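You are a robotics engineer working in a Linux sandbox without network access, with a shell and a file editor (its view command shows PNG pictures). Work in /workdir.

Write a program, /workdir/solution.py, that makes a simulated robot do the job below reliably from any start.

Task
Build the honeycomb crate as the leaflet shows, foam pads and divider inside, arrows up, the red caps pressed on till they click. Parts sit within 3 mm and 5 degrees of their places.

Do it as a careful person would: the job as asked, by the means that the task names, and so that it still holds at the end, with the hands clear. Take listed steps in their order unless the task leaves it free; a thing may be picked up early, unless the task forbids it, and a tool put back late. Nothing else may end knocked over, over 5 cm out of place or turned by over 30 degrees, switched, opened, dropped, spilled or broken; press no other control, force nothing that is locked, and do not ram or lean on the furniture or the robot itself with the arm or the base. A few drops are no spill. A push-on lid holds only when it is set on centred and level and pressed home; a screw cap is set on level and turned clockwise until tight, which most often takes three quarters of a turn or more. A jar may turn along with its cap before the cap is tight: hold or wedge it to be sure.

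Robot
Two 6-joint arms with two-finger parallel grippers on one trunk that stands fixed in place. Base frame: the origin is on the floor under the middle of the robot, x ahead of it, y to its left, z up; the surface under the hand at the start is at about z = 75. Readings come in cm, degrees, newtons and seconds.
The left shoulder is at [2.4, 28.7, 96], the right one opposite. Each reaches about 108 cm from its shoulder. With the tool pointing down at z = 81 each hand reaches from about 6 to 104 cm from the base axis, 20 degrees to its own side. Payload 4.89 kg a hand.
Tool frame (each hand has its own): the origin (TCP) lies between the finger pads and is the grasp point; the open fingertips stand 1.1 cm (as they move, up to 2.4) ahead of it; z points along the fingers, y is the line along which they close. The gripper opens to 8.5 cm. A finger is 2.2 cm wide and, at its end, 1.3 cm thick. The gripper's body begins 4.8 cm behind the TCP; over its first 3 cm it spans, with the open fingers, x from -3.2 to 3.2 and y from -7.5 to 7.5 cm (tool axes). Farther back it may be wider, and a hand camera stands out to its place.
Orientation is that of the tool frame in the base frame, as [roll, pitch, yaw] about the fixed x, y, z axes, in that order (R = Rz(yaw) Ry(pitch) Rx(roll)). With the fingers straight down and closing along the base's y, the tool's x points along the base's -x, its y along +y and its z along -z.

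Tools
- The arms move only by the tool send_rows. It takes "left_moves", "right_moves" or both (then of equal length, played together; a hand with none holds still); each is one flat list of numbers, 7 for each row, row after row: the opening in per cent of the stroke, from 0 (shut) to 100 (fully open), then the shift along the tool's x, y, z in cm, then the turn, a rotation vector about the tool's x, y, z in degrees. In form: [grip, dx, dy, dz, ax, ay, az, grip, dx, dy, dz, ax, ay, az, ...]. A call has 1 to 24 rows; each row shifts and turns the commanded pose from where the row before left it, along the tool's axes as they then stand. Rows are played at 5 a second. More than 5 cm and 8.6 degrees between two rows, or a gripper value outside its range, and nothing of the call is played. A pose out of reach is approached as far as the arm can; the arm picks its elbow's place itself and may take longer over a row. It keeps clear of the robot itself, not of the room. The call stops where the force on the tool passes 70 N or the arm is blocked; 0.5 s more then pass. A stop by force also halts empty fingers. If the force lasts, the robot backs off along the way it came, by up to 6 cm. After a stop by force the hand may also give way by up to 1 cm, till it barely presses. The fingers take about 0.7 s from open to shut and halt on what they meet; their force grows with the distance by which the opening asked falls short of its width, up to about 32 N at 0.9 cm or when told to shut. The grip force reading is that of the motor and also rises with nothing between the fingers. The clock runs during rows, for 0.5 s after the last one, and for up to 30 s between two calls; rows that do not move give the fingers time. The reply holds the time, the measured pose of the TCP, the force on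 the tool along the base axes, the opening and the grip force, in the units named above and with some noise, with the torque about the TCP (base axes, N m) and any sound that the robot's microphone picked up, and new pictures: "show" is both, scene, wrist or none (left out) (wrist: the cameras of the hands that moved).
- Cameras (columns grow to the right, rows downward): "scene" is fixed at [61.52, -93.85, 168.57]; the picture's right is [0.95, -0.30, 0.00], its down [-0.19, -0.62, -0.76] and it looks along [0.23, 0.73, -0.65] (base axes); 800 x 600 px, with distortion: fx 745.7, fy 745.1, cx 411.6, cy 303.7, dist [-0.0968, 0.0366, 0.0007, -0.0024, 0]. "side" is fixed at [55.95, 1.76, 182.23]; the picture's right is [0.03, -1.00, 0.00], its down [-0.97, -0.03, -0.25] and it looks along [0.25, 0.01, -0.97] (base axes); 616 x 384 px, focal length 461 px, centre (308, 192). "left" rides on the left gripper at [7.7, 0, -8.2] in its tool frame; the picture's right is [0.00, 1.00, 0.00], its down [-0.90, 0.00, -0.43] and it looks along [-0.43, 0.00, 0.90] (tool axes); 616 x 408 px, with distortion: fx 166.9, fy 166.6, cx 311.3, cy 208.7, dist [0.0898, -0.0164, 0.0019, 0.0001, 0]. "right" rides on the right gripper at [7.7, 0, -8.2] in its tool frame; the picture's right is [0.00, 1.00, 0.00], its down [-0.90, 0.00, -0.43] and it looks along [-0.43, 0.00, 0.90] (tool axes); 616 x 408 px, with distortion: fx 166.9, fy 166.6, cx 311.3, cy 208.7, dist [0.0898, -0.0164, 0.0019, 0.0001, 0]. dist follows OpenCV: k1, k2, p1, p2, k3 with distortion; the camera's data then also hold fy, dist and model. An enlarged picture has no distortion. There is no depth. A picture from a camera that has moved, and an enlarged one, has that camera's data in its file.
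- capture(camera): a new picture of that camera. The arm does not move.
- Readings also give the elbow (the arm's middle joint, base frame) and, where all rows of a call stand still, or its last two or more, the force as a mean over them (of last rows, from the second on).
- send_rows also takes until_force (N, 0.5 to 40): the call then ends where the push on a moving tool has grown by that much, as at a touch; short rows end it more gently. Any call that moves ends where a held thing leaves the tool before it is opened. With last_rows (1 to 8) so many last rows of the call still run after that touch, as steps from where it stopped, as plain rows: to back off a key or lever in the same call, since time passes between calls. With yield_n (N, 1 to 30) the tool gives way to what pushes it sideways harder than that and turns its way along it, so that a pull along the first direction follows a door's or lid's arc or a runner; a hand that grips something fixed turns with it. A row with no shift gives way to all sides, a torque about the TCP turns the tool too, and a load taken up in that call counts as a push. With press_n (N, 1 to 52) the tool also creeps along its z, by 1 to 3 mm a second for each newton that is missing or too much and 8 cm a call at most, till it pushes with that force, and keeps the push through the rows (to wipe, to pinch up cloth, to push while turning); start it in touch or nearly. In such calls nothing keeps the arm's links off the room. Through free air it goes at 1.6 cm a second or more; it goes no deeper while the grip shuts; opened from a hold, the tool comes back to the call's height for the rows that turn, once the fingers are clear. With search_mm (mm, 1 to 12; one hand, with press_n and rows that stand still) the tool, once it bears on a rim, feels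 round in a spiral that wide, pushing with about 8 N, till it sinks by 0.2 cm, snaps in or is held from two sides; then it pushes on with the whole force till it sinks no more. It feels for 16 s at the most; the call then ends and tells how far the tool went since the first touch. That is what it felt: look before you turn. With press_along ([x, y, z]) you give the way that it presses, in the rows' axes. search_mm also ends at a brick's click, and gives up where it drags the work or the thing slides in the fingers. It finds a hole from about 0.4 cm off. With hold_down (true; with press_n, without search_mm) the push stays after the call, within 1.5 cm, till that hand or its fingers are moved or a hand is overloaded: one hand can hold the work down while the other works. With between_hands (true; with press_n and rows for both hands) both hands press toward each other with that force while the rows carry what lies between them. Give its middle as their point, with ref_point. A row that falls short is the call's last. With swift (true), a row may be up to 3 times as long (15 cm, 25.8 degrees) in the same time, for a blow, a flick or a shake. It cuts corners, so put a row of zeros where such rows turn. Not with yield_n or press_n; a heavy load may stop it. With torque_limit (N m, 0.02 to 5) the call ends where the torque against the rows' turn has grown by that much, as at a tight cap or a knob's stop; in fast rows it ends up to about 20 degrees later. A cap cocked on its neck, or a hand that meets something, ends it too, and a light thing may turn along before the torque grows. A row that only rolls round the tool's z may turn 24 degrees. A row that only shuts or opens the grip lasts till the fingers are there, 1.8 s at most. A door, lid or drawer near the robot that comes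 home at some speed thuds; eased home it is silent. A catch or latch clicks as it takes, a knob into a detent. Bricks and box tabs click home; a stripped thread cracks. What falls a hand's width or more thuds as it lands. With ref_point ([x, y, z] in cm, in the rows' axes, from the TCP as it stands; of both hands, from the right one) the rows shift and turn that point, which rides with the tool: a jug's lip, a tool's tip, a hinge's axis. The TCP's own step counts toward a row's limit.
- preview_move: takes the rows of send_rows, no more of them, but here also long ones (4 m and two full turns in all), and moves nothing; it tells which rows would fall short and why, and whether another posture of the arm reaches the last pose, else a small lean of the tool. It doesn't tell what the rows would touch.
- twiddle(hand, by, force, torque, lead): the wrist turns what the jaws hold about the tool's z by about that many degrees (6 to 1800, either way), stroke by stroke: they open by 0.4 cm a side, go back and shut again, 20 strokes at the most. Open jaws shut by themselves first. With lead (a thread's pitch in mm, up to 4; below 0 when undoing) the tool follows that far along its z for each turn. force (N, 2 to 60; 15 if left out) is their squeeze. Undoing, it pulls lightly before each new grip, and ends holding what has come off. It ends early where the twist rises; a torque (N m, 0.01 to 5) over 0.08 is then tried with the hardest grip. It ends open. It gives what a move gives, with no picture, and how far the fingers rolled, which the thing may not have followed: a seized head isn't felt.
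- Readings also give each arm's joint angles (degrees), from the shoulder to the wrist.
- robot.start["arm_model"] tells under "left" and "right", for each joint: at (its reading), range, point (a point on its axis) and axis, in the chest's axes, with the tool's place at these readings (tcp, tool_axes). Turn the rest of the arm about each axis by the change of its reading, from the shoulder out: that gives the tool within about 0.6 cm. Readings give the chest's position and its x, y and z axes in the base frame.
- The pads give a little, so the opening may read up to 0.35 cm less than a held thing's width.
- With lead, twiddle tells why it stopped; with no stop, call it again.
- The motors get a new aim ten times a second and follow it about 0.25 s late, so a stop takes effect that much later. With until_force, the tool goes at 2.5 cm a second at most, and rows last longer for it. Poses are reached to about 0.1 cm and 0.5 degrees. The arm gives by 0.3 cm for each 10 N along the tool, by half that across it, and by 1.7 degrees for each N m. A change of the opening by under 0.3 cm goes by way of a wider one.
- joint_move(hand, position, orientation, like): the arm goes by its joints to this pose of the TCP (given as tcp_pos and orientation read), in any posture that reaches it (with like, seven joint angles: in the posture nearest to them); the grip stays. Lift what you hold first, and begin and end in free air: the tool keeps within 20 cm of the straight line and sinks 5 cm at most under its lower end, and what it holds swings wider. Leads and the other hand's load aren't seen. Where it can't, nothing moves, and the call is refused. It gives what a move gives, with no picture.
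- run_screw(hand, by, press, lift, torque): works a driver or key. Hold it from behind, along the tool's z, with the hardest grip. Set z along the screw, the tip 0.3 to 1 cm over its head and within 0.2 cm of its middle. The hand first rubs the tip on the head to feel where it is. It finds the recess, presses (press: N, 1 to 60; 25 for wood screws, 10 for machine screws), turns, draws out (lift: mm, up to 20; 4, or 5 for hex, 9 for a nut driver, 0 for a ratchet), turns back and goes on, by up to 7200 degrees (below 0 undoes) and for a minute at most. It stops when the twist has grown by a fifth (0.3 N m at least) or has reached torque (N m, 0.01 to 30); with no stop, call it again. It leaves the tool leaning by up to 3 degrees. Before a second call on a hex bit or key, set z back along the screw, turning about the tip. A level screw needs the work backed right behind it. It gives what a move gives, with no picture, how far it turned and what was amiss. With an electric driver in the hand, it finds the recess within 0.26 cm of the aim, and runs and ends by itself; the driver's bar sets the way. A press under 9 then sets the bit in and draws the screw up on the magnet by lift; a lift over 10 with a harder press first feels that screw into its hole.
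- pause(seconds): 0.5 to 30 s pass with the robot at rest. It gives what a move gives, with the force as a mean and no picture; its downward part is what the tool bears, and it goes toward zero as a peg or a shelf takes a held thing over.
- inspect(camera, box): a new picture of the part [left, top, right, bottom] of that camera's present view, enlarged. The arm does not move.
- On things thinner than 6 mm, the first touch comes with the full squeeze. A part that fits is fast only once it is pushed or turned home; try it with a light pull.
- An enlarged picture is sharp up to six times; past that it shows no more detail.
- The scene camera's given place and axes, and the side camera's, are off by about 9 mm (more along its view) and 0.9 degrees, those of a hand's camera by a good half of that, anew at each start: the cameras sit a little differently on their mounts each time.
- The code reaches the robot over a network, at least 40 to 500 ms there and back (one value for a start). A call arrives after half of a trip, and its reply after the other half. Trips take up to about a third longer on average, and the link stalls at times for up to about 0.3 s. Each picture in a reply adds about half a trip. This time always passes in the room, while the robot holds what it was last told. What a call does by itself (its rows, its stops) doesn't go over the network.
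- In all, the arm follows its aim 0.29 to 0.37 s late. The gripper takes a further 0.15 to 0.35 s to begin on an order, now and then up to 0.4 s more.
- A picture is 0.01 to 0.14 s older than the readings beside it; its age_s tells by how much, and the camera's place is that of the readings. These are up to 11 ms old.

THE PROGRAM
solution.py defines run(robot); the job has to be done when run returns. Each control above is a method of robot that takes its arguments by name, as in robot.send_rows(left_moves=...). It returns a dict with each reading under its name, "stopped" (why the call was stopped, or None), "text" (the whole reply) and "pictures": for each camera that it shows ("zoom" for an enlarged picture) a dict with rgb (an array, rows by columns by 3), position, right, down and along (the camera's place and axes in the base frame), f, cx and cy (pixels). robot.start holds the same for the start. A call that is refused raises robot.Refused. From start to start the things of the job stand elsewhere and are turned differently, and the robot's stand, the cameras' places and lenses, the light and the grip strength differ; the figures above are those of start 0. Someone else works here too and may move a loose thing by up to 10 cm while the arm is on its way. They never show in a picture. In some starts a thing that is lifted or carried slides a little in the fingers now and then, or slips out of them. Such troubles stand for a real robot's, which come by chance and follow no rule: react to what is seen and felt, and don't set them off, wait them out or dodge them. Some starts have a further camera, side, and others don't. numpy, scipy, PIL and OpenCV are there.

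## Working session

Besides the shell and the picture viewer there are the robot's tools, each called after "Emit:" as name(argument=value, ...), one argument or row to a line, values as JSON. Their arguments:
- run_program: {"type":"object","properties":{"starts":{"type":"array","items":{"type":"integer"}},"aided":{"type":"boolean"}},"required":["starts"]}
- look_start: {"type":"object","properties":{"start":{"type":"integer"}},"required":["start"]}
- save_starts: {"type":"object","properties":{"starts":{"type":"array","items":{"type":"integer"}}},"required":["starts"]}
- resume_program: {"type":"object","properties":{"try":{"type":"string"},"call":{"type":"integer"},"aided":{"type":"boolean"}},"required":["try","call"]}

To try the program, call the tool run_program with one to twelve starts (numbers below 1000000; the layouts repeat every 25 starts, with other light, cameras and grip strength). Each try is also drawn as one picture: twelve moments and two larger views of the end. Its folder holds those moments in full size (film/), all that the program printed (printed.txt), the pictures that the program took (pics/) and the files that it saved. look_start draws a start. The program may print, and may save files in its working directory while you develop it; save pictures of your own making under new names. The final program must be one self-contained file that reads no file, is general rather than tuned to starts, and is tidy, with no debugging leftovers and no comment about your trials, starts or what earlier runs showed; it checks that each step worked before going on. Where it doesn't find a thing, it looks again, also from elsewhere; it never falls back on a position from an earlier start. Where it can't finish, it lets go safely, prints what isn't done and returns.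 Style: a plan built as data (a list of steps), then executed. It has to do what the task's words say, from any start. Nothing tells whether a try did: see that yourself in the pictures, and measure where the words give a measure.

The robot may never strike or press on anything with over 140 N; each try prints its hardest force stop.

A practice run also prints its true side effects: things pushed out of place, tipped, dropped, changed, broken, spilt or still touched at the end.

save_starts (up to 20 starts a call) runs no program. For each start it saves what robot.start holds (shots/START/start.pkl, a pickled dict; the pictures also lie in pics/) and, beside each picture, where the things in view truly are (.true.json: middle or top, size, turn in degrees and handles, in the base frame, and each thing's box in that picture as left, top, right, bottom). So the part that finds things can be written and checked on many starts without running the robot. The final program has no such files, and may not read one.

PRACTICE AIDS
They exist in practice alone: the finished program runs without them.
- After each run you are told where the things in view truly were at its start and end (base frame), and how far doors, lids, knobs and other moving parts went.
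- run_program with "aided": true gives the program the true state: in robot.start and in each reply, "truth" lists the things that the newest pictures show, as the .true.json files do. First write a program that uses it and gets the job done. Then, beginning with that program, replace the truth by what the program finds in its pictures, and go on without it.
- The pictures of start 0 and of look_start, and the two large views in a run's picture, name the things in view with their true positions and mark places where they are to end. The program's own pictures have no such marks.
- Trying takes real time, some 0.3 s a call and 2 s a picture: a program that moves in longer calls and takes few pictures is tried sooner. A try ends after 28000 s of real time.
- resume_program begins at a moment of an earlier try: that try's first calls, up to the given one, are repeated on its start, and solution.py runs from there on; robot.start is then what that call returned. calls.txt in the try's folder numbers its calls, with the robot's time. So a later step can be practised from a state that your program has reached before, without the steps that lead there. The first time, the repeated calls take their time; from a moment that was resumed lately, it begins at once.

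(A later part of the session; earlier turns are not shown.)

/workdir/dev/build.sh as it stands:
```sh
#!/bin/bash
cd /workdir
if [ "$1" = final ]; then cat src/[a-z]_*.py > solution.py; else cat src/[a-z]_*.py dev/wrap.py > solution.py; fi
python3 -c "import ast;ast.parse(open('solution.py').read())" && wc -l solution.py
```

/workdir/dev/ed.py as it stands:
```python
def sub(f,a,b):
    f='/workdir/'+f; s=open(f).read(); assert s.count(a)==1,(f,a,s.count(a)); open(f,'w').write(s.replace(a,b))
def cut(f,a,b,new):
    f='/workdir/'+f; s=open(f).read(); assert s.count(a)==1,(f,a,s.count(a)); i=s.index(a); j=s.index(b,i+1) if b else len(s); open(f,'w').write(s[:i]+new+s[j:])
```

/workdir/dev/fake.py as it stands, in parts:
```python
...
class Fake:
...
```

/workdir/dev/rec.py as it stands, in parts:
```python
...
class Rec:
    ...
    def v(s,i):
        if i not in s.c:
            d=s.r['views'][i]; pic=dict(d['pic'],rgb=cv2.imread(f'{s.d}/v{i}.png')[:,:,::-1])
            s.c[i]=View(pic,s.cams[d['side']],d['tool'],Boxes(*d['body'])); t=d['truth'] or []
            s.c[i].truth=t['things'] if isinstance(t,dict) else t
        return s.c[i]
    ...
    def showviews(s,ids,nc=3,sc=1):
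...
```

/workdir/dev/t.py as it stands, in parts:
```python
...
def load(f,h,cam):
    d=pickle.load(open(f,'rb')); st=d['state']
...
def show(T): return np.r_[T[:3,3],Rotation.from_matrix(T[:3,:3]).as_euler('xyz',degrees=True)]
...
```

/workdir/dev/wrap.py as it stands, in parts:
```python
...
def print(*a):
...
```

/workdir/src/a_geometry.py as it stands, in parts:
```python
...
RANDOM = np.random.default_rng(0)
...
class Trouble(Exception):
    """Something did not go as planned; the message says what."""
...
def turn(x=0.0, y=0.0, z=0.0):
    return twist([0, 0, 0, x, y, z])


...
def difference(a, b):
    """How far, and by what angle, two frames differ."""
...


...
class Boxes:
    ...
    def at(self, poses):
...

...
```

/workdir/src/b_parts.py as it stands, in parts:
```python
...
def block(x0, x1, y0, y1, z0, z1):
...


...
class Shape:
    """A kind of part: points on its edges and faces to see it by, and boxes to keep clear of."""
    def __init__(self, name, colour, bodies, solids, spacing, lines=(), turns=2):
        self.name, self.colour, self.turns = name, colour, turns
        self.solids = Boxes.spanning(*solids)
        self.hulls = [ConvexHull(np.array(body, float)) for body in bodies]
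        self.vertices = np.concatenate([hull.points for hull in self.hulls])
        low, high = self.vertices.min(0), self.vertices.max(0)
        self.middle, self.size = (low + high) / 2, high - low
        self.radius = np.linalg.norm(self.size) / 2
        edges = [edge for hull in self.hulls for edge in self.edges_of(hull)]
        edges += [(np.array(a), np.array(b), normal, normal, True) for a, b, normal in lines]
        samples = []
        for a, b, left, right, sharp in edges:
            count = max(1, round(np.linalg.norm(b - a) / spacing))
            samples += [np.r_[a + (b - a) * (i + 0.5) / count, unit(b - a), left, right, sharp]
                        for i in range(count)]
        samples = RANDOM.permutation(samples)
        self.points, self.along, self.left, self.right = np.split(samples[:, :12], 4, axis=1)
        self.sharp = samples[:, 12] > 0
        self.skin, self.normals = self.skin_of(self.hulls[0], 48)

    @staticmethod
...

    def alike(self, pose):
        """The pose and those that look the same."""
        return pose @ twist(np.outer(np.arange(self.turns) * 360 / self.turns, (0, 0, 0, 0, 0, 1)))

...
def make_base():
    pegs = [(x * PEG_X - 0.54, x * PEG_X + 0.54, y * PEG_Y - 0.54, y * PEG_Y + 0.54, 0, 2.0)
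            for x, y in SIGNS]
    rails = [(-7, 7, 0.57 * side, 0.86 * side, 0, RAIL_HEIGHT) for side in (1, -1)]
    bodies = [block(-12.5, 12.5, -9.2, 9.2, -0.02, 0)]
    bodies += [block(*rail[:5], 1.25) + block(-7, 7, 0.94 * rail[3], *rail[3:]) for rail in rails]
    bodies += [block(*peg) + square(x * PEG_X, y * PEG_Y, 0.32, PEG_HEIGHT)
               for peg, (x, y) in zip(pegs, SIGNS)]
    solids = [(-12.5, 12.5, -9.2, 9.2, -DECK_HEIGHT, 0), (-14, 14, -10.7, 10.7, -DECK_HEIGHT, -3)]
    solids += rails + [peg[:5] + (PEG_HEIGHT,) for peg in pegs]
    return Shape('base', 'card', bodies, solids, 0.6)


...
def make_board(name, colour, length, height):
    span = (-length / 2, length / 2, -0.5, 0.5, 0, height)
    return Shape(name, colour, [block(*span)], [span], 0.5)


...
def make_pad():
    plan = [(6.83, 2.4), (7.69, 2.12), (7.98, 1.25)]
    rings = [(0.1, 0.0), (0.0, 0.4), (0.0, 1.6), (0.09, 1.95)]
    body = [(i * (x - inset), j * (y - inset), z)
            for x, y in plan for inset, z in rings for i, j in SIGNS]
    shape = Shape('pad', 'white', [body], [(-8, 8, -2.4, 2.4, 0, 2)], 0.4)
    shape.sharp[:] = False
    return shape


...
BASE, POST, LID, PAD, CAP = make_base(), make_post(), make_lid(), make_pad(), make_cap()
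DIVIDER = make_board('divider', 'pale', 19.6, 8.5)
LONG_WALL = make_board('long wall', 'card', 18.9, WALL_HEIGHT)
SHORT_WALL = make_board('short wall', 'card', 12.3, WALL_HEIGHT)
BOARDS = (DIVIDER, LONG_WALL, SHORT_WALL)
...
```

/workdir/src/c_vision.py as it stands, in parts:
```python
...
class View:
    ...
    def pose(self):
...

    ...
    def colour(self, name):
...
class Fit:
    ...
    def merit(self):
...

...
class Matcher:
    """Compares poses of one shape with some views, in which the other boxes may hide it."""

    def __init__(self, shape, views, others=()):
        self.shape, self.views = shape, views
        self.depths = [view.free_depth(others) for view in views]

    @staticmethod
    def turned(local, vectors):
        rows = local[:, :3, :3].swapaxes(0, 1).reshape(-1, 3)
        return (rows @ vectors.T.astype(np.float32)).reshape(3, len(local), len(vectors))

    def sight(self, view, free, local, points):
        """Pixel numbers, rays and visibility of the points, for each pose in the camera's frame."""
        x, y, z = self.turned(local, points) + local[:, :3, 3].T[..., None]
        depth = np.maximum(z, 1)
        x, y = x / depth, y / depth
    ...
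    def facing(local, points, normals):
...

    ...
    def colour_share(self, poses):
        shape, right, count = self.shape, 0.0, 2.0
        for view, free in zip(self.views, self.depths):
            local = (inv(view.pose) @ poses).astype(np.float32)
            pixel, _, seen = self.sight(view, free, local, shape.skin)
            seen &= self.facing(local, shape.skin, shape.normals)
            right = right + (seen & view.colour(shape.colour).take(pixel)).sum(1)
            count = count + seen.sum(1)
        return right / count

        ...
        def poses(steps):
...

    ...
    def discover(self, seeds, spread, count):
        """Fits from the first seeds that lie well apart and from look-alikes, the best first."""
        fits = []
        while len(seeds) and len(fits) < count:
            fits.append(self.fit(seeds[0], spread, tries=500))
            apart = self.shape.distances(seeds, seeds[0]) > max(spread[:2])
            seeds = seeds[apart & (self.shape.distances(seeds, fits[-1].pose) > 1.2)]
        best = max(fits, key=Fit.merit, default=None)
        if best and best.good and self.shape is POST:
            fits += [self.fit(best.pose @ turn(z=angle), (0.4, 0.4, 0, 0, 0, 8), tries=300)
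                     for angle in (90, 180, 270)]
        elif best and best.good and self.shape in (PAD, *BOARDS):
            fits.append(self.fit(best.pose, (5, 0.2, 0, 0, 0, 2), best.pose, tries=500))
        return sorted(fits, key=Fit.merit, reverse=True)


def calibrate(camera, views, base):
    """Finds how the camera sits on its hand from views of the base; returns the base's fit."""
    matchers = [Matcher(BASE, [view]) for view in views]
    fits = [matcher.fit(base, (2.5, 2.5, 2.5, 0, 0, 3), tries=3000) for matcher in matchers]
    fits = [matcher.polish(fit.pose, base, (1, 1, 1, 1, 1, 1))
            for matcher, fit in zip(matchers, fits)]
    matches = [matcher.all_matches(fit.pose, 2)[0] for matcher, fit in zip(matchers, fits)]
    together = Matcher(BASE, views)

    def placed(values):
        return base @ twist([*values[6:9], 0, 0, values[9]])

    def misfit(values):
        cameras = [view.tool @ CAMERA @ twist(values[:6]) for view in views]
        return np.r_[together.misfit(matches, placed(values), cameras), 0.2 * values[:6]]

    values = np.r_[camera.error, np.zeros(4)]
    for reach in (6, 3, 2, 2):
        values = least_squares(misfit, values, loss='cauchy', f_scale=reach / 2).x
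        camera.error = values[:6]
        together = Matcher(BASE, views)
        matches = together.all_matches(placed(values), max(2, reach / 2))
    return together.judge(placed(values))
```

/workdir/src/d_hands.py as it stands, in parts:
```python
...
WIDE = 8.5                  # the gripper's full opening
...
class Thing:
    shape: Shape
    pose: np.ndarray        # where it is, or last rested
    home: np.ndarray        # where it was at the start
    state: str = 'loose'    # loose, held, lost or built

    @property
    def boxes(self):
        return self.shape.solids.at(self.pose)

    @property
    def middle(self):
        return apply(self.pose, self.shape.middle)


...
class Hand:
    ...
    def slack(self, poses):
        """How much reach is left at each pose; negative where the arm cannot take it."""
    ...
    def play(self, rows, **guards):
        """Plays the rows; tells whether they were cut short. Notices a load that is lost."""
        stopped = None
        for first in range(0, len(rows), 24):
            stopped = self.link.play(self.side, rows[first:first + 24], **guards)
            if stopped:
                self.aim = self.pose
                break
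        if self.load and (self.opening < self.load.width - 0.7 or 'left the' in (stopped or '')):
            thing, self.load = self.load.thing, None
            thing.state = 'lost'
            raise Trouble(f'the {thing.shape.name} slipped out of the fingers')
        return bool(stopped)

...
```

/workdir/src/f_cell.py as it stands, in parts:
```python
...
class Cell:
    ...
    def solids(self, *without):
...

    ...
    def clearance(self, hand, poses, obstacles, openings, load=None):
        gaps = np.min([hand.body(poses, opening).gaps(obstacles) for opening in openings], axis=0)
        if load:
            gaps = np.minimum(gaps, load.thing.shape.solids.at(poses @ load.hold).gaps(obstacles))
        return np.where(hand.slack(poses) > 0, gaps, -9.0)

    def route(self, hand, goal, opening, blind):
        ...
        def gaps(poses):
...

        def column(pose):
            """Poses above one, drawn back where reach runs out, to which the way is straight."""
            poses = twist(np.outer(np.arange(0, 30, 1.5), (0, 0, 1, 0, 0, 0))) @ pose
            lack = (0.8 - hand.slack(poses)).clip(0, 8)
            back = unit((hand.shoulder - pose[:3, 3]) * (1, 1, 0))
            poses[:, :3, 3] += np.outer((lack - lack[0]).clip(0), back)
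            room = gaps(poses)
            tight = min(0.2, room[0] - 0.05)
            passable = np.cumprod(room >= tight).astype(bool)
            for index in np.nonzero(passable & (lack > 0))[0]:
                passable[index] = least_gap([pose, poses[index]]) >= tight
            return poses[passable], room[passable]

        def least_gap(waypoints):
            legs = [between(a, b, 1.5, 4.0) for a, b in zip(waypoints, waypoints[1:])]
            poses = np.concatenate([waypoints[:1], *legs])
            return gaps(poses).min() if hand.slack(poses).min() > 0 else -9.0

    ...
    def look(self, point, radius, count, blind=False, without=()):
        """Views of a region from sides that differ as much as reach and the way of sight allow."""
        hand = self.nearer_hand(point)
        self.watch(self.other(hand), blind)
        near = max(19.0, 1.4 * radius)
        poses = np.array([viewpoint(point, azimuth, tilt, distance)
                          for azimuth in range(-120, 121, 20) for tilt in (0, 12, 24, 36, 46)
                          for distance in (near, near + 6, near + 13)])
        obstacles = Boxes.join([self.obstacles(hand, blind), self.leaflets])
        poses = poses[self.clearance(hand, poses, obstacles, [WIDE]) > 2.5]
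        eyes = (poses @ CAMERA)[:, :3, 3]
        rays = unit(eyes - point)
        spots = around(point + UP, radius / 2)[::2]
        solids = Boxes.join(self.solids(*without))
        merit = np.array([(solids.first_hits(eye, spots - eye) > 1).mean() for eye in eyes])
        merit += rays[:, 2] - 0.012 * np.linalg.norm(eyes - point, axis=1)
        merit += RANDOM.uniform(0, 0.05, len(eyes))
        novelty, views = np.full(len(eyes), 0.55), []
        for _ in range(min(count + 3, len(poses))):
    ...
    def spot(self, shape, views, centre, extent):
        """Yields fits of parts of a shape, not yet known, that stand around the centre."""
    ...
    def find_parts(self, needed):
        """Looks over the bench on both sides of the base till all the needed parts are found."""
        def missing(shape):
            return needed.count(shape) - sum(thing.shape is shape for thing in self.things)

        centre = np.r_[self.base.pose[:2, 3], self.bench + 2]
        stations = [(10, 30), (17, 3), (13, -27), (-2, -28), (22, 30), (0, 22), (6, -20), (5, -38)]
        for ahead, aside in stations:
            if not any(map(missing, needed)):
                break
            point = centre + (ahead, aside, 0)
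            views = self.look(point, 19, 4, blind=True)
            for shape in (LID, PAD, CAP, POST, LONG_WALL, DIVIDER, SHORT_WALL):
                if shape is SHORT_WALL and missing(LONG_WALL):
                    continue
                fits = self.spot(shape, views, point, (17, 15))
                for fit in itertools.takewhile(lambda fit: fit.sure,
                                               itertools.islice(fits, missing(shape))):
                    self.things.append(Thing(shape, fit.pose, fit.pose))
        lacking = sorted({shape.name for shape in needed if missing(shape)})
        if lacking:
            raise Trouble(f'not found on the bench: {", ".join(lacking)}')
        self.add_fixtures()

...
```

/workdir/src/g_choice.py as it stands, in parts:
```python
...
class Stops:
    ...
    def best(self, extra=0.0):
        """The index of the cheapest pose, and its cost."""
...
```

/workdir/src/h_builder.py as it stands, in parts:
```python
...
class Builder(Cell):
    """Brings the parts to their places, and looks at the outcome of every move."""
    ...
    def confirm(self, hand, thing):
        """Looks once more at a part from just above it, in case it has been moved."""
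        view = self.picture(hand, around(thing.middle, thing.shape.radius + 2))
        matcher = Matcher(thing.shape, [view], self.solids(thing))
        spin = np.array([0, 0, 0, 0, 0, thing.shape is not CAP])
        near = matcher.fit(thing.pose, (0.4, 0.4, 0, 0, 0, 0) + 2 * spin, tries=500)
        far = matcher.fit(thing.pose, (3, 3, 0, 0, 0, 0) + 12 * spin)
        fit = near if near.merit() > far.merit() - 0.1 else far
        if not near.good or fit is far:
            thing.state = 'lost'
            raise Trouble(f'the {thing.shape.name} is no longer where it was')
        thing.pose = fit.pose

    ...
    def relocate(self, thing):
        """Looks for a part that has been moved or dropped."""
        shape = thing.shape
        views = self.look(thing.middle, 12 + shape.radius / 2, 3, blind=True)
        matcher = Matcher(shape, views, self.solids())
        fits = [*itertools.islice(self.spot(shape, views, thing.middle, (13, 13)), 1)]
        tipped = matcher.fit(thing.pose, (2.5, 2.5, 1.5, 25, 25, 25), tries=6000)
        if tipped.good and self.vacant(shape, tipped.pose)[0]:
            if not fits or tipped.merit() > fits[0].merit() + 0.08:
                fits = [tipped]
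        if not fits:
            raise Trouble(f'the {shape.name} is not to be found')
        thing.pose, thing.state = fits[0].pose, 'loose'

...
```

```bash
cd /workdir && tail -n 80 runs/014_start0/log.txt | grep -v "no place" | grep -A12 "^202" | cut -c1-170 | head -14;  grep rows= runs/014_start0/log.txt | tail -1; grep "discover \(div\|post\|long\|short\)" runs/014_start8/log.txt | awk '/e=0\.[6-9]/' | cut -c4-150; grep "fit.* fit \(pad\|cap\)" runs/014_start0/log.txt | cut -c4-150 | awk 'NR%2'
```

```text
202 t=598.5 left rows=20  p=[94.49, 41.51, 79.89] o=[180.0, 20.1, -149.9] w=0.0 F=[0.3 0.3 0.1] stopped in row 20 (left hand): the held thing left the tool; the commanded
##   #202 left [94.49, 41.51, 79.89] [0.3 0.3 0.1] stopped in row 20 (left hand): the held thing left the tool; the comma []
## the cap slipped out of the fingers; trying again
203 t=604.3 left rows=24  p=[55.46, 23.54, 112.58] o=[-179.8, 35.1, 135.2] w=8.51 F=[-1.4 -0.2 -0.2]  
204 t=609.2 right rows=18  p=[92.04, -11.21, 98.8] o=[179.9, 24.3, -100.9] w=8.51 F=[-0.3  0.3 -0.1]  
206 t=614.1 right rows=16  p=[86.7, -4.72, 98.93] o=[179.9, 23.8, 179.6] w=8.51 F=[ 0.  -0.2  0.1]  
208 t=617.7 right rows=10  p=[88.28, -0.61, 98.82] o=[179.8, 23.7, 139.5] w=8.51 F=[ 0.1  0.2 -0.1]  
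   fit91 fit cap v[62, 63, 64] [ 90.74  -7.53  76.52 -21.86 -28.8  -24.59] e=0.17 c=0.00 err [  1.41 -37.06   1.35] tilt 35.6/0
## the cap is not to be found; trying again
## Stopped: the post could not be fitted. Not done: set a corner post; set a corner post; set a corner post; set a corner post; stand the divider; slide in a long wall; s
222 t=640.7 left rows=13  p=[52.06, 32.13, 108.19] o=[-179.9, 0.0, 179.8] w=8.51 F=[1.1 0.3 0.1]  
## Traceback (most recent call last):
  File "solution.py", line 1631, in run
222 t=640.7 left rows=13  p=[52.06, 32.13, 108.19] o=[-179.9, 0.0, 179.8] w=8.51 F=[1.1 0.3 0.1]  
fit33 discover post v[21, 22, 23, 24] [ 89.97 -15.49  75.79   0.     0.   -91.02] e=0.92 c=0.87 err [ 0.01 -0.05  0.04] tilt 0.0/0
fit34 discover post v[21, 22, 23, 24] [ 89.97 -15.5   75.79   0.     0.    -0.5 ] e=0.82 c=0.84 err [0.03 1.05 0.04] tilt 0.0/0
fit35 discover post v[21, 22, 23, 24] [ 90.   -25.49  75.79   0.     0.    90.17] e=0.87 c=0.70 err [-0.05  0.06  0.04] tilt 0.0/0
fit36 discover post v[21, 22, 23, 24] [  89.99  -25.51   75.79    0.      0.   -179.29] e=0.84 c=0.67 err [-0.05 -1.06  0.04] tilt 0.0/0
fit37 discover post v[21, 22, 23, 24] [ 90.02 -30.48  75.79   0.     0.   178.74] e=0.91 c=0.61 err [-0.04 -0.02  0.04] tilt 0.0/0
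fit38 discover post v[21, 22, 23, 24] [ 89.97 -30.49  75.79   0.     0.    -8.36] e=0.69 c=0.78 err [1.09 0.98 0.04] tilt 0.0/0
fit39 discover post v[21, 22, 23, 24] [ 89.98 -20.5   75.79   0.     0.     0.13] e=0.82 c=0.85 err [0.03 0.05 0.04] tilt 0.0/0
fit40 discover post v[21, 22, 23, 24] [ 89.97 -20.47  75.79   0.     0.   -89.02] e=0.74 c=0.85 err [ 0.03 -1.01  0.04] tilt 0.0/0
fit41 discover long wall v[21, 22, 23, 24] [ 79.59 -24.48  75.79   0.     0.    90.1 ] e=0.95 c=0.97 err [-0.01  0.02 -0.04] tilt 0.0/0
fit42 discover long wall v[21, 22, 23, 24] [ 79.59 -24.48  75.79   0.     0.    90.1 ] e=0.95 c=0.97 err [-0.01  0.02 -0.04] tilt 0.0/0
fit43 discover long wall v[21, 22, 23, 24] [ 76.37 -24.44  75.79   0.     0.    90.23] e=0.96 c=0.96 err [ 0.07  0.06 -0.04] tilt 0.0/0
fit44 discover long wall v[21, 22, 23, 24] [ 76.37 -24.44  75.79   0.     0.    90.23] e=0.96 c=0.96 err [ 0.07  0.06 -0.04] tilt 0.0/0
fit46 discover short wall v[21, 22, 23, 24] [ 76.33 -25.15  75.79   0.     0.    90.35] e=0.96 c=0.83 err [ 6.63 -0.65 -0.04] tilt 0.0/0
fit47 discover short wall v[21, 22, 23, 24] [ 76.4  -25.2   75.79   0.     0.    90.03] e=0.94 c=0.86 err [ 6.7  -0.7  -0.04] tilt 0.0/0
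fit50 discover divider v[25, 26, 27, 28] [ 72.67 -36.38  75.79   0.     0.    87.61] e=0.67 c=0.92 err [ -0.33 -11.88   0.04] tilt 0.0/0
fit51 discover divider v[25, 26, 27, 28] [ 72.67 -36.75  75.79   0.     0.    87.55] e=0.66 c=0.93 err [ -0.33 -12.25   0.04] tilt 0.0/0
fit52 discover short wall v[25, 26, 27, 28] [ 69.68 -24.53  75.79   0.     0.    89.99] e=0.95 c=0.89 err [-0.02 -0.03 -0.04] tilt 0.0/0
fit53 discover short wall v[25, 26, 27, 28] [ 69.68 -24.53  75.79   0.     0.    89.99] e=0.95 c=0.89 err [-0.02 -0.03 -0.04] tilt 0.0/0
fit54 discover short wall v[25, 26, 27, 28] [ 73.29 -22.04  75.79   0.     0.    90.61] e=0.78 c=0.92 err [ 3.59  2.46 -0.04] tilt 0.0/0
fit55 discover short wall v[25, 26, 27, 28] [ 73.29 -22.03  75.79   0.     0.    90.5 ] e=0.78 c=0.92 err [ 3.59  2.47 -0.04] tilt 0.0/0
fit58 discover divider v[37, 38, 39, 40] [  96.82  -23.75   75.79    0.      0.   -175.23] e=0.62 c=0.95 err [23.82  0.75  0.04] tilt 0.0/0
fit59 discover divider v[37, 38, 39, 40] [  96.75  -23.64   75.79    0.      0.   -175.67] e=0.60 c=0.95 err [23.75  0.86  0.04] tilt 0.0/0
fit61 fit pad v[45] [89.04 30.98 75.    0.    0.   90.09] e=0.96 c=0.90 err [ 0.04 -0.02 -0.03] tilt 0.0/0
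fit64 fit pad v[46, 47] [78.99  4.38 84.51 -0.02 -0.12 90.07] e=0.96 c=0.63 err [ 0.09 -0.02 -0.01] tilt 0.1/0
fit66 fit pad v[48, 49] [78.97  3.96 80.3   0.    0.   90.09] e=0.95 c=0.53 err [ 0.07 -0.04 -0.03] tilt 0.0/0
fit68 fit pad v[48, 49] [78.97  3.96 80.32  0.45 -0.31 90.1 ] e=0.95 c=0.53 err [ 0.07 -0.05 -0.  ] tilt 0.5/0
fit70 fit pad v[50] [97.93 31.76 75.    0.    0.   88.84] e=0.96 c=0.63 err [ 0.03 -0.04 -0.03] tilt 0.0/0
fit73 fit pad v[51, 52] [71.43  4.21 84.52  1.3  -0.24 89.84] e=0.96 c=0.66 err [ 0.06  0.   -0.  ] tilt 1.3/1
fit75 fit pad v[53, 54] [71.6   3.99 80.28  0.21 -0.01 89.99] e=0.96 c=0.55 err [ 0.1  -0.01 -0.05] tilt 0.2/0
fit77 fit cap v[55] [91.27 17.79 75.    0.    0.    0.  ] e=0.90 c=0.83 err [ 0.07 -0.01 -0.  ] tilt 0.0/0
fit79 fit cap v[56] [89.05 42.03 75.    0.    0.    0.  ] e=0.90 c=0.74 err [ 0.05  0.03 -0.  ] tilt 0.0/0
fit81 fit cap v[57] [91.79  8.17 75.    0.    0.    0.  ] e=0.90 c=0.88 err [-0.01  0.07 -0.  ] tilt 0.0/0
fit83 fit cap v[58] [89.06 36.03 75.    0.    0.    0.  ] e=0.90 c=0.88 err [-0.04  0.03 -0.  ] tilt 0.0/0
fit85 fit cap v[59] [91.02  1.23 75.    0.    0.    0.  ] e=0.90 c=0.88 err [ 0.02  0.13 -0.  ] tilt 0.0/0
fit87 fit cap v[60] [89.15 30.06 75.    0.    0.    0.  ] e=0.88 c=0.88 err [ 0.05  0.06 -0.  ] tilt 0.0/0
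fit89 fit cap v[61] [93.07 -4.75 75.    0.    0.    0.  ] e=0.90 c=0.85 err [ 0.07  0.05 -0.  ] tilt 0.0/0
fit91 fit cap v[62, 63, 64] [ 90.74  -7.53  76.52 -21.86 -28.8  -24.59] e=0.17 c=0.00 err [  1.41 -37.06   1.35] tilt 35.6/0
```

```bash
cd /workdir && python3 - <<'EOF'
exec(open('/workdir/dev/ed.py').read())
sub('src/b_parts.py','''        self.skin, self.normals = self.skin_of(self.hulls[0], 48)
''','''        self.coats = [self.coat(colour, 64 if turns == 1 else 48)]
''')
cut('src/b_parts.py','''    @staticmethod
    def skin_of''','    def alike','''    def coat(self, colour, count, weight=lambda middles, normals: 1):
        """A colour, with points on the faces that have it, and their normals."""
        corners = np.concatenate([hull.points[hull.simplices] for hull in self.hulls])
        normals = np.concatenate([hull.equations[:, :3] for hull in self.hulls])
        sides = corners[:, 1:] - corners[:, :1]
        area = np.linalg.norm(np.cross(sides[:, 0], sides[:, 1]), axis=1)
        area *= weight(corners.mean(1), normals)
        faces = np.searchsorted(area.cumsum(), (np.arange(count) + 0.5) / count * area.sum())
        points = np.einsum('nk,nkj->nj', RANDOM.dirichlet((1, 1, 1), count), corners[faces])
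        return colour, points, normals[faces]

''')
sub('src/b_parts.py','''    return Shape('base', 'card', bodies, solids, 0.6)
''','''    shape = Shape('base', 'card', bodies, solids, 0.6)
    shape.coats = [shape.coat('card', 32, lambda middles, normals: middles[:, 2] < -0.01)]
    return shape
''')
sub('src/b_parts.py',"middles[:, 2] < -0.01)]","(middles[:, 2] < 0.01) & (normals[:, 2] > 0))]")
sub('src/b_parts.py',"""    shape.coats = [shape.coat('card', 32, lambda middles, normals: (middles[:, 2] < 0.01) & (normals[:, 2] > 0))]
""","""    shape.coats = [shape.coat('card', 32, lambda at, normal: (at[:, 2] < 0.1) * normal[:, 2] > 0)]
""")
sub('src/b_parts.py',"weight=lambda middles, normals: 1","weight=lambda at, normal: 1")
sub('src/b_parts.py','''    return Shape(name, colour, [block(*span)], [span], 0.5)
''','''    shape = Shape(name, 'card', [block(*span)], [span], 0.5)
    shape.coats = [shape.coat(colour, 28, lambda at, normal: np.abs(normal[:, 1])),
                   shape.coat('card', 28, lambda at, normal: 1 - np.abs(normal[:, 1]))]
    return shape
''')
sub('src/b_parts.py',"self.coat(colour, 64 if turns == 1 else 48)","self.coat(colour, 56)")
sub('src/c_vision.py','''            pixel, _, seen = self.sight(view, free, local, shape.skin)
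            seen &= self.facing(local, shape.skin, shape.normals)
            right = right + (seen & view.colour(shape.colour).take(pixel)).sum(1)
            count = count + seen.sum(1)
''','''            for colour, points, normals in shape.coats:
                pixel, _, seen = self.sight(view, free, local, points)
                seen &= self.facing(local, points, normals)
                right = right + (seen & view.colour(colour).take(pixel)).sum(1)
                count = count + seen.sum(1)
''')
cut('src/c_vision.py','        best = max(fits, key=Fit.merit, default=None)','def calibrate','''        best = max(fits, key=Fit.merit, default=None)
        if best and best.good:
            fits += self.look_alikes(best.pose)
        return sorted(fits, key=Fit.merit, reverse=True)

    def look_alikes(self, pose):
        """Fits of the poses that share most of their edges with the given one."""
        if self.shape is POST:
            return [self.fit(pose @ turn(z=angle), (0.4, 0.4, 0, 0, 0, 6), pose, tries=300)
                    for angle in (90, 180, 270)]
        if self.shape in (PAD, *BOARDS):
            return [self.fit(pose, (5, 0.2, 0, 0, 0, 2), pose, tries=500)]
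        return []


''')
sub('src/f_cell.py','if shape is SHORT_WALL and missing(LONG_WALL):','if shape is SHORT_WALL and missing(LONG_WALL) + missing(DIVIDER):')
sub('src/f_cell.py','for ahead, aside in stations:','for ahead, aside in stations * 2:')
sub('src/f_cell.py','np.where(hand.slack(poses) > 0, gaps, -9.0)','np.where(hand.slack(poses) > -0.4, gaps, -99.0)')
sub('src/f_cell.py','return gaps(poses).min() if hand.slack(poses).min() > 0 else -9.0','return gaps(poses).min() if hand.slack(poses).min() > -0.4 else -99.0')
sub('src/f_cell.py','np.outer((lack - lack[0]).clip(0), back)','np.outer(1.2 * (lack - lack[0]).clip(0), back)')
sub('src/f_cell.py','''        poses = poses[self.clearance(hand, poses, obstacles, [WIDE]) > 2.5]
''','''        poses = poses[np.minimum(self.clearance(hand, poses, obstacles, [WIDE]),
                                 hand.slack(poses)) > 2.5]
''')
sub('src/d_hands.py','''            thing, self.load = self.load.thing, None
            thing.state = 'lost'
''','''            thing = self.load.thing
            thing.state, thing.dropped, self.load = 'lost', self.pose @ self.load.hold, None
''')
sub('src/d_hands.py','''    state: str = 'loose'    # loose, held, lost or built
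''','''    state: str = 'loose'    # loose, held, lost or built
    dropped: np.ndarray = None      # where it slipped out of the fingers
''')
cut('src/h_builder.py','        far = matcher.fit(thing.pose, (3','        thing.pose = fit.pose','''        rivals = [matcher.fit(thing.pose, (3, 3, 0, 0, 0, 0) + 12 * spin),
                  *matcher.look_alikes(near.pose)]
        if not near.good or max(map(Fit.merit, rivals)) > near.merit() + 0.08:
            thing.state = 'lost'
            raise Trouble(f'the {thing.shape.name} is no longer where it was')
''')
sub('src/h_builder.py','''is no longer where it was')
        thing.pose = fit.pose''','''is no longer where it was')
        thing.pose = near.pose''')
sub('src/h_builder.py','''        views = self.look(thing.middle, 12 + shape.radius / 2, 3, blind=True)
''','''        if thing.dropped is not None and difference(thing.dropped, thing.pose)[0] > 6:
            thing.pose = thing.dropped
            thing.pose[2, 3] = self.bench
        thing.dropped = None
        views = self.look(thing.middle, 12 + shape.radius / 2, 3, blind=True)
''')
EOF
dev/build.sh; cat > /tmp/a.py <<'EOF'
exec(open('/workdir/dev/rec.py').read())
for run in ('014_start8','014_start0'):
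  R=Rec(run)
  r=Fake(0); c=Builder(r); c.base=Thing(BASE,R.base,R.base,'built')
  for ids,pt in (([21,22,23,24],(88,-23)),([25,26,27,28],(73,-24))):
    views=[R.v(i) for i in ids]
    for shape,n in ((POST,4),(LONG_WALL,2),(DIVIDER,1),(SHORT_WALL,2)):
        t0=time.time(); n-=sum(t.shape is shape for t in c.things)
        for fit in itertools.islice(c.spot(shape,views,pt,(17,15)),n):
            print(shape.name,show(fit.pose).round(2),round(fit.edges,2),round(fit.colour,2),round(fit.merit(),2),[round(f.merit(),2) for f in Matcher(shape,views,c.solids()).look_alikes(fit.pose)])
            if not fit.sure: break
            c.things.append(Thing(shape,fit.pose,fit.pose))
R.showviews([21,22,23,24,25,26,27,28],4,.7)
EOF
python3 /tmp/a.py | cut -c1-130
```

```text
1655 solution.py
post [ 89.97 -15.5   75.8    0.     0.   -90.96] 0.92 0.94 1.39 [np.float64(1.22), np.float64(0.97), np.float64(1.11)]
post [ 90.   -25.49  75.8    0.     0.    89.76] 0.87 0.76 1.25 [np.float64(1.16), np.float64(1.06), np.float64(1.18)]
post [ 90.02 -30.48  75.8    0.     0.   178.49] 0.91 0.66 1.24 [np.float64(1.11), np.float64(0.96), np.float64(1.04)]
post [ 89.98 -20.5   75.8    0.     0.     0.16] 0.82 0.82 1.23 [np.float64(1.01), np.float64(0.87), np.float64(1.11)]
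long wall [ 79.59 -24.48  75.8    0.     0.    90.1 ] 0.95 0.96 1.43 [np.float64(1.43)]
long wall [ 76.38 -24.51  75.8    0.     0.    89.99] 0.95 0.97 1.44 [np.float64(1.42)]
divider [ 73.06 -24.39  75.8    0.     0.    90.52] 0.95 0.61 1.25 [np.float64(1.24)]
short wall [ 75.45 -26.02  75.8    0.     0.    89.25] 0.78 0.95 1.25 [np.float64(1.25)]
short wall [ 77.34 -21.85  75.8    0.     0.    90.03] 0.68 0.93 1.14 [np.float64(1.15)]
short wall [ 69.7  -24.54  75.8    0.     0.    89.91] 0.95 0.96 1.43 [np.float64(1.43)]
post [ 90.01 -25.51  75.8    0.     0.    90.08] 0.94 0.79 1.34 [np.float64(1.25), np.float64(1.15), np.float64(1.24)]
post [ 90.01 -15.49  75.8    0.     0.   -90.32] 0.88 0.88 1.32 [np.float64(1.19), np.float64(0.95), np.float64(1.04)]
post [ 90.01 -30.5   75.8    0.     0.   178.1 ] 0.9 0.81 1.3 [np.float64(1.19), np.float64(1.09), np.float64(1.2)]
post [ 90.01 -20.51  75.8    0.     0.     0.03] 0.9 0.89 1.35 [np.float64(1.06), np.float64(0.96), np.float64(1.18)]
long wall [ 79.58 -24.45  75.8    0.     0.    89.93] 0.95 0.98 1.44 [np.float64(1.44)]
long wall [ 76.32 -24.48  75.8    0.     0.    90.05] 0.95 0.96 1.43 [np.float64(1.43)]
divider [ 73.02 -24.46  75.8    0.     0.    90.  ] 0.96 0.65 1.28 [np.float64(1.27)]
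short wall [ 69.68 -24.51  75.8    0.     0.    89.67] 0.97 0.96 1.45 [np.float64(1.45)]
short wall [ 66.41 -24.49  75.8    0.     0.    89.83] 0.97 0.93 1.44 [np.float64(1.44)]
```

View /tmp/m2.png

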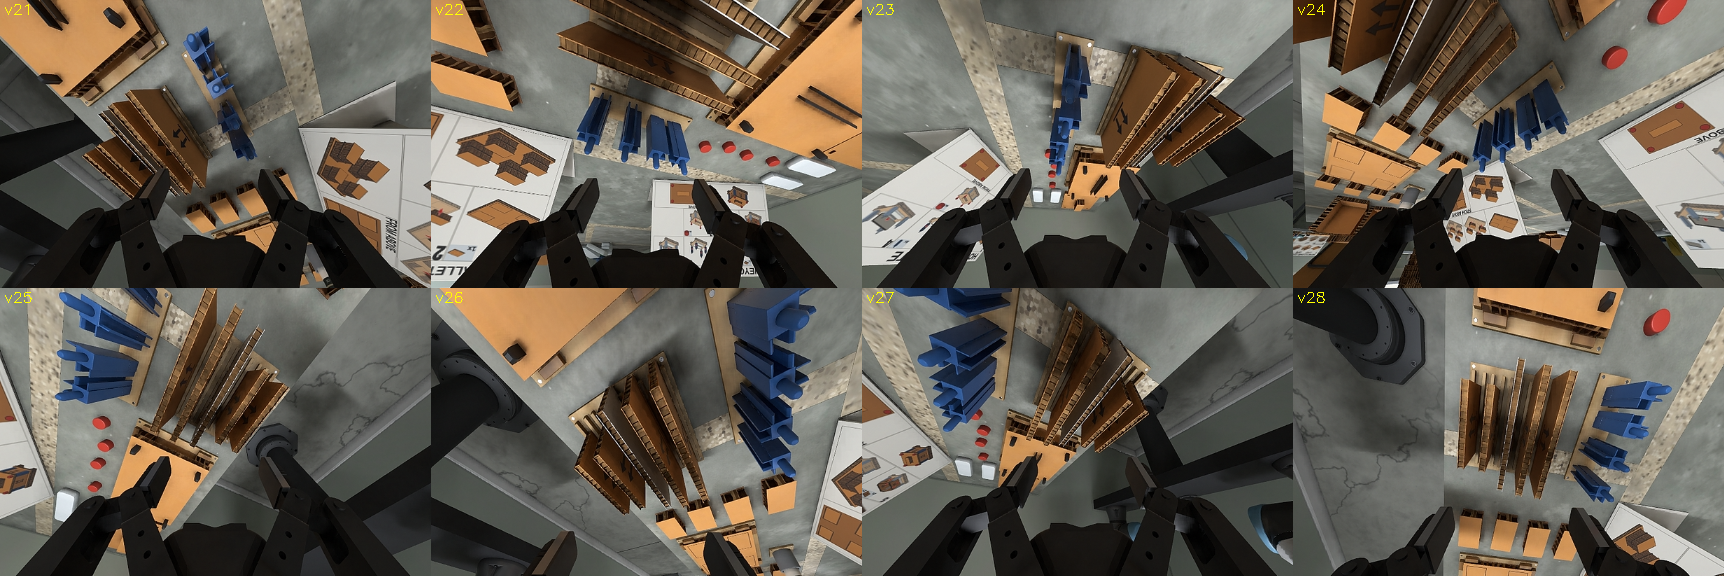

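```bash
cd /workdir && python3 - <<'EOF'
exec(open('/workdir/dev/ed.py').read())
sub('src/b_parts.py',"""    shape = Shape('pad', 'white', [body], [(-8, 8, -2.4, 2.4, 0, 2)], 0.4)
""","""    shape = Shape('pad', 'pale', [body], [(-8, 8, -2.4, 2.4, 0, 2)], 0.4)
    shape.coats = [shape.coat('white', 32), shape.coat('pale', 24)]
""")
sub('src/f_cell.py','''                fits = self.spot(shape, views, point, (17, 15))
                for fit in itertools.takewhile(lambda fit: fit.sure,
                                               itertools.islice(fits, missing(shape))):
                    self.things.append(Thing(shape, fit.pose, fit.pose))
''','''                for fit in itertools.islice(self.spot(shape, views, point, (17, 15)),
                                            missing(shape)):
                    if fit.edges < (0.86 if shape in BOARDS else 0.78):
                        break
                    self.things.append(Thing(shape, fit.pose, fit.pose))
''')
sub('src/f_cell.py','(13, -27), (-2, -28)','(-2, -28), (13, -27)')
sub('src/f_cell.py','views = self.look(point, 19, 4, blind=True)','views = self.look(point, 18, 4, blind=True)')
sub('src/f_cell.py','near = max(19.0, 1.4 * radius)','near = max(19.0, 1.6 * radius)')
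EOF
dev/build.sh
```

```text
1657 solution.py
```

Emit:
run_program(
  starts=[0,8],
  aided=true,
)

```text
start 0: the program ran to its end; ended at 1087 s after 424 calls; force stops 0; side effects: none; picture: runs/015_start0/film.png
truly, at the start (base frame, cm): corner post middle [90.5, -16.0, 82.1], turned -90.0 degrees; corner post middle [90.5, -20.0, 82.1], turned 0.0 degrees; corner post middle [89.5, -25.0, 82.1], turned 90.0 degrees; corner post middle [89.5, -31.0, 82.1], turned 180.0 degrees; short wall middle [66.4, -24.5, 80.8], turned -90.0 degrees; short wall middle [69.7, -24.5, 80.8], turned -90.0 degrees; white divider middle [73.0, -24.5, 80.0], turned -90.0 degrees; long wall middle [76.3, -24.5, 80.8], turned -90.0 degrees; long wall middle [79.6, -24.5, 80.8], turned -90.0 degrees; foam pad middle [89.0, 31.0, 76.0], turned -90.0 degrees; foam pad middle [97.9, 31.8, 76.0], turned -91.0 degrees; crate lid middle [75.2, 37.7, 77.2], turned -89.0 degrees; corner cap middle [91.2, 17.8, 75.9], turned -25.0 degrees; corner cap middle [91.8, 8.1, 75.9], turned -12.0 degrees; corner cap middle [91.0, 1.1, 75.9], turned 27.0 degrees; corner cap middle [93.0, -4.8, 75.9], turned 6.0 degrees
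truly, at the end (base frame, cm): corner post middle [81.9, 14.1, 86.6], turned -180.0 degrees; corner post middle [68.6, -5.9, 86.6], turned 0.0 degrees; corner post middle [68.6, 14.0, 86.6], turned -91.0 degrees; corner post middle [82.0, -5.8, 86.6], turned 87.0 degrees; short wall middle [66.4, -24.5, 80.8], turned -90.0 degrees; short wall middle [69.7, -24.5, 80.8], turned -90.0 degrees; white divider middle [75.3, 4.1, 84.5], turned -90.0 degrees; long wall middle [82.6, 4.2, 85.3], turned -90.0 degrees; long wall middle [84.2, -21.5, 77.0], turned -90.0 degrees; foam pad middle [79.0, 4.1, 81.3], turned -90.0 degrees; foam pad middle [71.6, 4.1, 81.3], turned -90.0 degrees; crate lid middle [75.2, 37.7, 77.2], turned -89.0 degrees; corner cap middle [89.0, 41.8, 75.9], turned -9.0 degrees; corner cap middle [89.0, 35.8, 75.9], turned -11.0 degrees; corner cap middle [89.1, 29.9, 75.9], turned 28.0 degrees; corner cap middle [94.8, 41.6, 75.9], turned 81.0 degrees
the post does not go into its place; trying again
the post is no longer where it was; trying again
the long wall is 0.4 cm off its place; trying again
  #376 right [74.55, -11.19, 102.82] [ 1.  -1.9 -0.9] stopped in row 12 (right hand): the held thing left the tool; the comm ['heard: thud']
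the long wall slipped out of the fingers; trying again
the long wall is not to be found; trying again
the long wall is no longer where it was; trying again
the long wall is no longer where it was; trying again
the long wall is no longer where it was; trying again
the long wall is not to be found; trying again
no hand can get at the long wall; trying again
no hand can get at the long wall; trying again
Stopped: the long wall could not be fitted. Not done: slide in a long wall; slide in a short wall; slide in a short wall; put on the lid; press on a cap; press on a cap; press on a cap; press on a cap
calls 424 pictures 111 cpu 219 clock 1086.4

start 8: the program ran to its end; ended at 610 s after 186 calls; force stops 0; side effects: none; picture: runs/015_start8/film.png
truly, at the start (base frame, cm): corner post middle [90.5, -16.0, 82.1], turned -90.0 degrees; corner post middle [90.5, -20.0, 82.1], turned 0.0 degrees; corner post middle [89.5, -25.0, 82.1], turned 90.0 degrees; corner post middle [89.5, -31.0, 82.1], turned 180.0 degrees; short wall middle [66.4, -24.5, 80.8], turned -90.0 degrees; short wall middle [69.7, -24.5, 80.8], turned -90.0 degrees; white divider middle [73.0, -24.5, 80.0], turned -90.0 degrees; long wall middle [76.3, -24.5, 80.8], turned -90.0 degrees; long wall middle [79.6, -24.5, 80.8], turned -90.0 degrees; foam pad middle [88.8, 30.4, 76.0], turned -92.0 degrees; foam pad middle [99.1, 31.7, 76.0], turned -74.0 degrees; crate lid middle [72.7, 36.7, 77.2], turned -83.0 degrees; corner cap middle [89.7, 12.7, 75.9], turned 6.0 degrees; corner cap middle [94.6, 10.5, 75.9], turned -14.0 degrees; corner cap middle [92.4, 1.3, 75.9], turned -16.0 degrees; corner cap middle [89.6, -5.9, 75.9], turned 0.0 degrees
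truly, at the end (base frame, cm): corner post middle [90.5, -16.0, 82.1], turned -90.0 degrees; corner post middle [90.5, -20.0, 82.1], turned 0.0 degrees; corner post middle [89.5, -25.0, 82.1], turned 90.0 degrees; corner post middle [89.5, -31.0, 82.1], turned 180.0 degrees; short wall middle [66.4, -24.5, 80.8], turned -90.0 degrees; short wall middle [69.7, -24.5, 80.8], turned -90.0 degrees; white divider middle [73.0, -24.5, 80.0], turned -90.0 degrees; long wall middle [76.3, -24.5, 80.8], turned -90.0 degrees; long wall middle [79.6, -24.5, 80.8], turned -90.0 degrees; foam pad middle [88.8, 30.4, 76.0], turned -92.0 degrees; foam pad middle [99.1, 31.7, 76.0], turned -74.0 degrees; crate lid middle [72.7, 36.7, 77.2], turned -83.0 degrees; corner cap middle [89.7, 12.7, 75.9], turned 6.0 degrees; corner cap middle [94.6, 10.5, 75.9], turned -14.0 degrees; corner cap middle [92.4, 1.3, 75.9], turned -16.0 degrees; corner cap middle [89.6, -5.9, 75.9], turned 0.0 degrees
Stopped: not found on the bench: pad. Not done: find the parts; lay a foam pad; lay a foam pad; bring the caps within reach; set a corner post; set a corner post; set a corner post; set a corner post; stand the divider; slide in a long wall; slide in a long wall; slide in a short wall; slide in a short wall; put on the lid; press on a cap; press on a cap; press on a cap; press on a cap
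calls 186 pictures 77 cpu 153 clock 610.3
```

```bash
cd /workdir && cat > dev/lg.sh <<'EOF'
#!/bin/bash
# lg.sh run from to : condensed log between call numbers
awk -v a=$2 -v b=$3 '/^[0-9]+ t=/{n=$1} n>=a && n<=b' /workdir/runs/$1/log.txt | sed -E 's/ t=[0-9.]+//; s/rows=/r/; s/ F=/ /; s/ +/ /g; s/, /,/g; s/stopped in row ([0-9]+) \([a-z]+ hand\): /STOP\1 /; s/ fit / /; s/ v\[[0-9,]*\]//; s/left/L/; s/right/R/; s/ [po]=/ /g' | cut -c1-${4:-135}
EOF
chmod +x dev/lg.sh; dev/lg.sh 015_start0 345 378; grep "discover pad" runs/015_start8/log.txt | head -6 | cut -c1-150
```

```text
346 L r4 6 [82.47,4.55,100.35] [-179.4,-7.2,-89.3] w=1.01 [-0.6 -0.1 0.9] 
347 L r1 6 [82.43,4.45,100.41] [-179.4,-7.2,-89.3] w=1.01 [-0.4 0.1 0.5] 
348 L r2 6 [82.69,4.48,99.69] [-179.4,-7.2,-89.3] w=1.01 [0.4 0. 0. ] 
349 L r1 6 [82.53,4.96,99.71] [-179.4,-7.2,-89.3] w=1.01 [ 0.5 -0.4 -1. ] 
350 L r2 6 [82.59,4.91,99.43] [-179.3,-7.6,-89.3] w=1.01 [ 0.1 -0.3 -0.3] STOP2 the force on the tool changed by as much as was asked; 
351 L r5 20 [82.59,4.8,102.11] [-179.6,-7.0,-89.3] w=1.01 [ 0.1 -0.4 0. ] 
352 L r5 [82.52,4.48,102.35] [179.8,-4.5,-89.7] w=1.01 [ 0.2 -1. -0.2] 
 fit170 base [75.28 4.1 80.27 0. 0. 89.91] e=0.98 c=0.88 
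 fit171 long wall [82.4 4.11 92.84 0.23 -0.03 89.91] e=0.94 c=0.81 err [-0.07 -0.1 0.11] tilt 0.2/0
 fit172 long wall [82.4 4.11 92.84 0.25 -0.03 89.91] e=0.94 c=0.81 err [-0.08 -0.1 0.11] tilt 0.2/0
355 L r4 6 [82.39,4.44,100.28] [179.8,-6.1,-89.7] w=1.01 [0.6 0.7 0. ] 
356 L r1 6 [82.68,4.36,100.45] [179.7,-6.1,-89.7] w=1.01 [ 0.8 -0.1 0.2] 
357 L r2 6 [82.58,4.57,99.72] [179.8,-6.1,-89.7] w=1.01 [ 0.5 0.5 -0.5] 
358 L r1 6 [82.54,4.81,99.71] [179.8,-6.1,-89.7] w=1.01 [ 0.8 0.3 -0.2] 
359 L r2 6 [82.63,5.07,98.77] [179.7,-6.2,-89.7] w=1.01 [ 0.5 -0.8 -0.7] 
360 L r2 12 [82.52,4.45,98.18] [179.9,-4.2,-89.7] w=1.01 [-0.2 0.4 0.5] 
361 L r7 12 [82.61,4.53,95.0] [179.8,-4.3,-89.7] w=1.01 [-0.5 -0.2 -0.2] 
362 L r6 12 [82.42,4.44,92.2] [179.9,-4.3,-89.7] w=1.01 [ 0.7 -1.1 0. ] 
363 L r6 12 [82.64,4.46,89.87] [179.8,-4.5,-89.7] w=1.01 [-2.7 -4. 9.2] 
364 L r1 [82.64,4.46,89.88] [179.8,-4.5,-89.7] w=1.99 [-0.4 -0.4 -0.5] 
365 L r10 10 [82.66,4.49,94.28] [180.0,-4.1,-89.7] w=1.99 [ 0.1 0.2 -0.3] 
 fit173 long wall [82.54 4.26 80.27 0. 0. 90.19] e=0.91 c=0.88 err [-0.06 0.06 -0.06] tilt 0.0/0
 fit174 long wall [81.52 4.07 80.44 5.68 -0.15 89.93] e=0.93 c=0.83 err [-0.59 -0.15 0.09] tilt 5.7/0
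 fit175 long wall [81.56 4.3 80.43 5.41 -0.11 89.92] e=0.93 c=0.84 err [-0.57 0.09 0.08] tilt 5.4/0
368 L r24 [55.81,23.58,113.0] [179.7,34.6,134.8] w=8.51 [-0.3 -0.8 0.2] 
369 R r16 [79.5,-24.51,89.93] [180.0,0.8,-90.3] w=1.96 [ 0. -0.3 0.7] 
 fit176 long wall [ 79.62 -24.39 75.77 0. 0. 90.29] e=0.86 c=0.73 err [ 0.02 0.11 -0.06] tilt 0.0/0
 fit177 long wall [ 79.62 -24.39 75.77 0. 0. 90.29] e=0.86 c=0.73 err [ 0.02 0.11 -0.06] tilt 0.0/0
 fit178 long wall [ 79.61 -24.28 75.77 0. 0. 90.07] e=0.83 c=0.82 err [ 0.01 0.22 -0.06] tilt 0.0/0
371 R r1 6 [79.63,-24.36,90.12] [-180.0,0.8,-89.9] w=1.96 [ 0.2 -0.1 0. ] 
372 R r10 6 [79.62,-24.21,85.71] [-180.0,0.8,-89.9] w=1.96 [-0.3 0.3 -0.1] 
373 R r1 6 [79.63,-24.45,85.3] [-180.0,0.8,-89.9] w=1.96 [-0.1 0.1 0.9] 
374 R r1 [79.63,-24.44,85.3] [-180.0,0.8,-89.9] w=1.01 [-0.5 0.3 0.3] 
375 R r7 20 [79.58,-24.38,88.42] [-179.8,1.2,-89.9] w=1.01 [ 0.2 0.8 -0.8] 
376 R r18 [74.55,-11.19,102.82] [-179.9,1.2,-90.1] w=0.0 [ 1. -1.9 -0.9] STOP12 the held thing L the tool; the commanded pose is now th
## #376 R [74.55,-11.19,102.82] [ 1. -1.9 -0.9] STOP12 the held thing L the tool; the comm ['heard: thud']
## the long wall slipped out of the fingers; trying again
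377 R r6 [75.27,-6.73,99.11] [-179.5,0.0,-99.7] w=8.52 [ 0.1 0. -0.6] 
   fit16 discover pad v[13, 14, 15, 16] [88.8  30.36 75.01  0.    0.   87.67] e=0.97 c=0.95 err [-0.   -0.04 -0.01] tilt 0.0/0
   fit17 discover pad v[13, 14, 15, 16] [88.8  30.36 75.01  0.    0.   87.67] e=0.97 c=0.95 err [-0.   -0.04 -0.01] tilt 0.0/0
   fit18 discover pad v[13, 14, 15, 16] [ 99.11  31.53  75.01   0.     0.   105.69] e=0.71 c=0.91 err [ 0.01 -0.17 -0.01] tilt 0.0/0
   fit19 discover pad v[13, 14, 15, 16] [ 99.11  31.53  75.01   0.     0.   105.64] e=0.71 c=0.91 err [ 0.01 -0.17 -0.01] tilt 0.0/0
   fit22 discover pad v[17, 18, 19, 20] [105.11  11.7   75.01   0.     0.    89.47] e=0.65 c=0.95 err [  6.01 -20.    -0.01] tilt 0.0/0
   fit23 discover pad v[17, 18, 19, 20] [105.1   11.69  75.01   0.     0.    89.48] e=0.65 c=0.95 err [  6.   -20.01  -0.01] tilt 0.0/0
```

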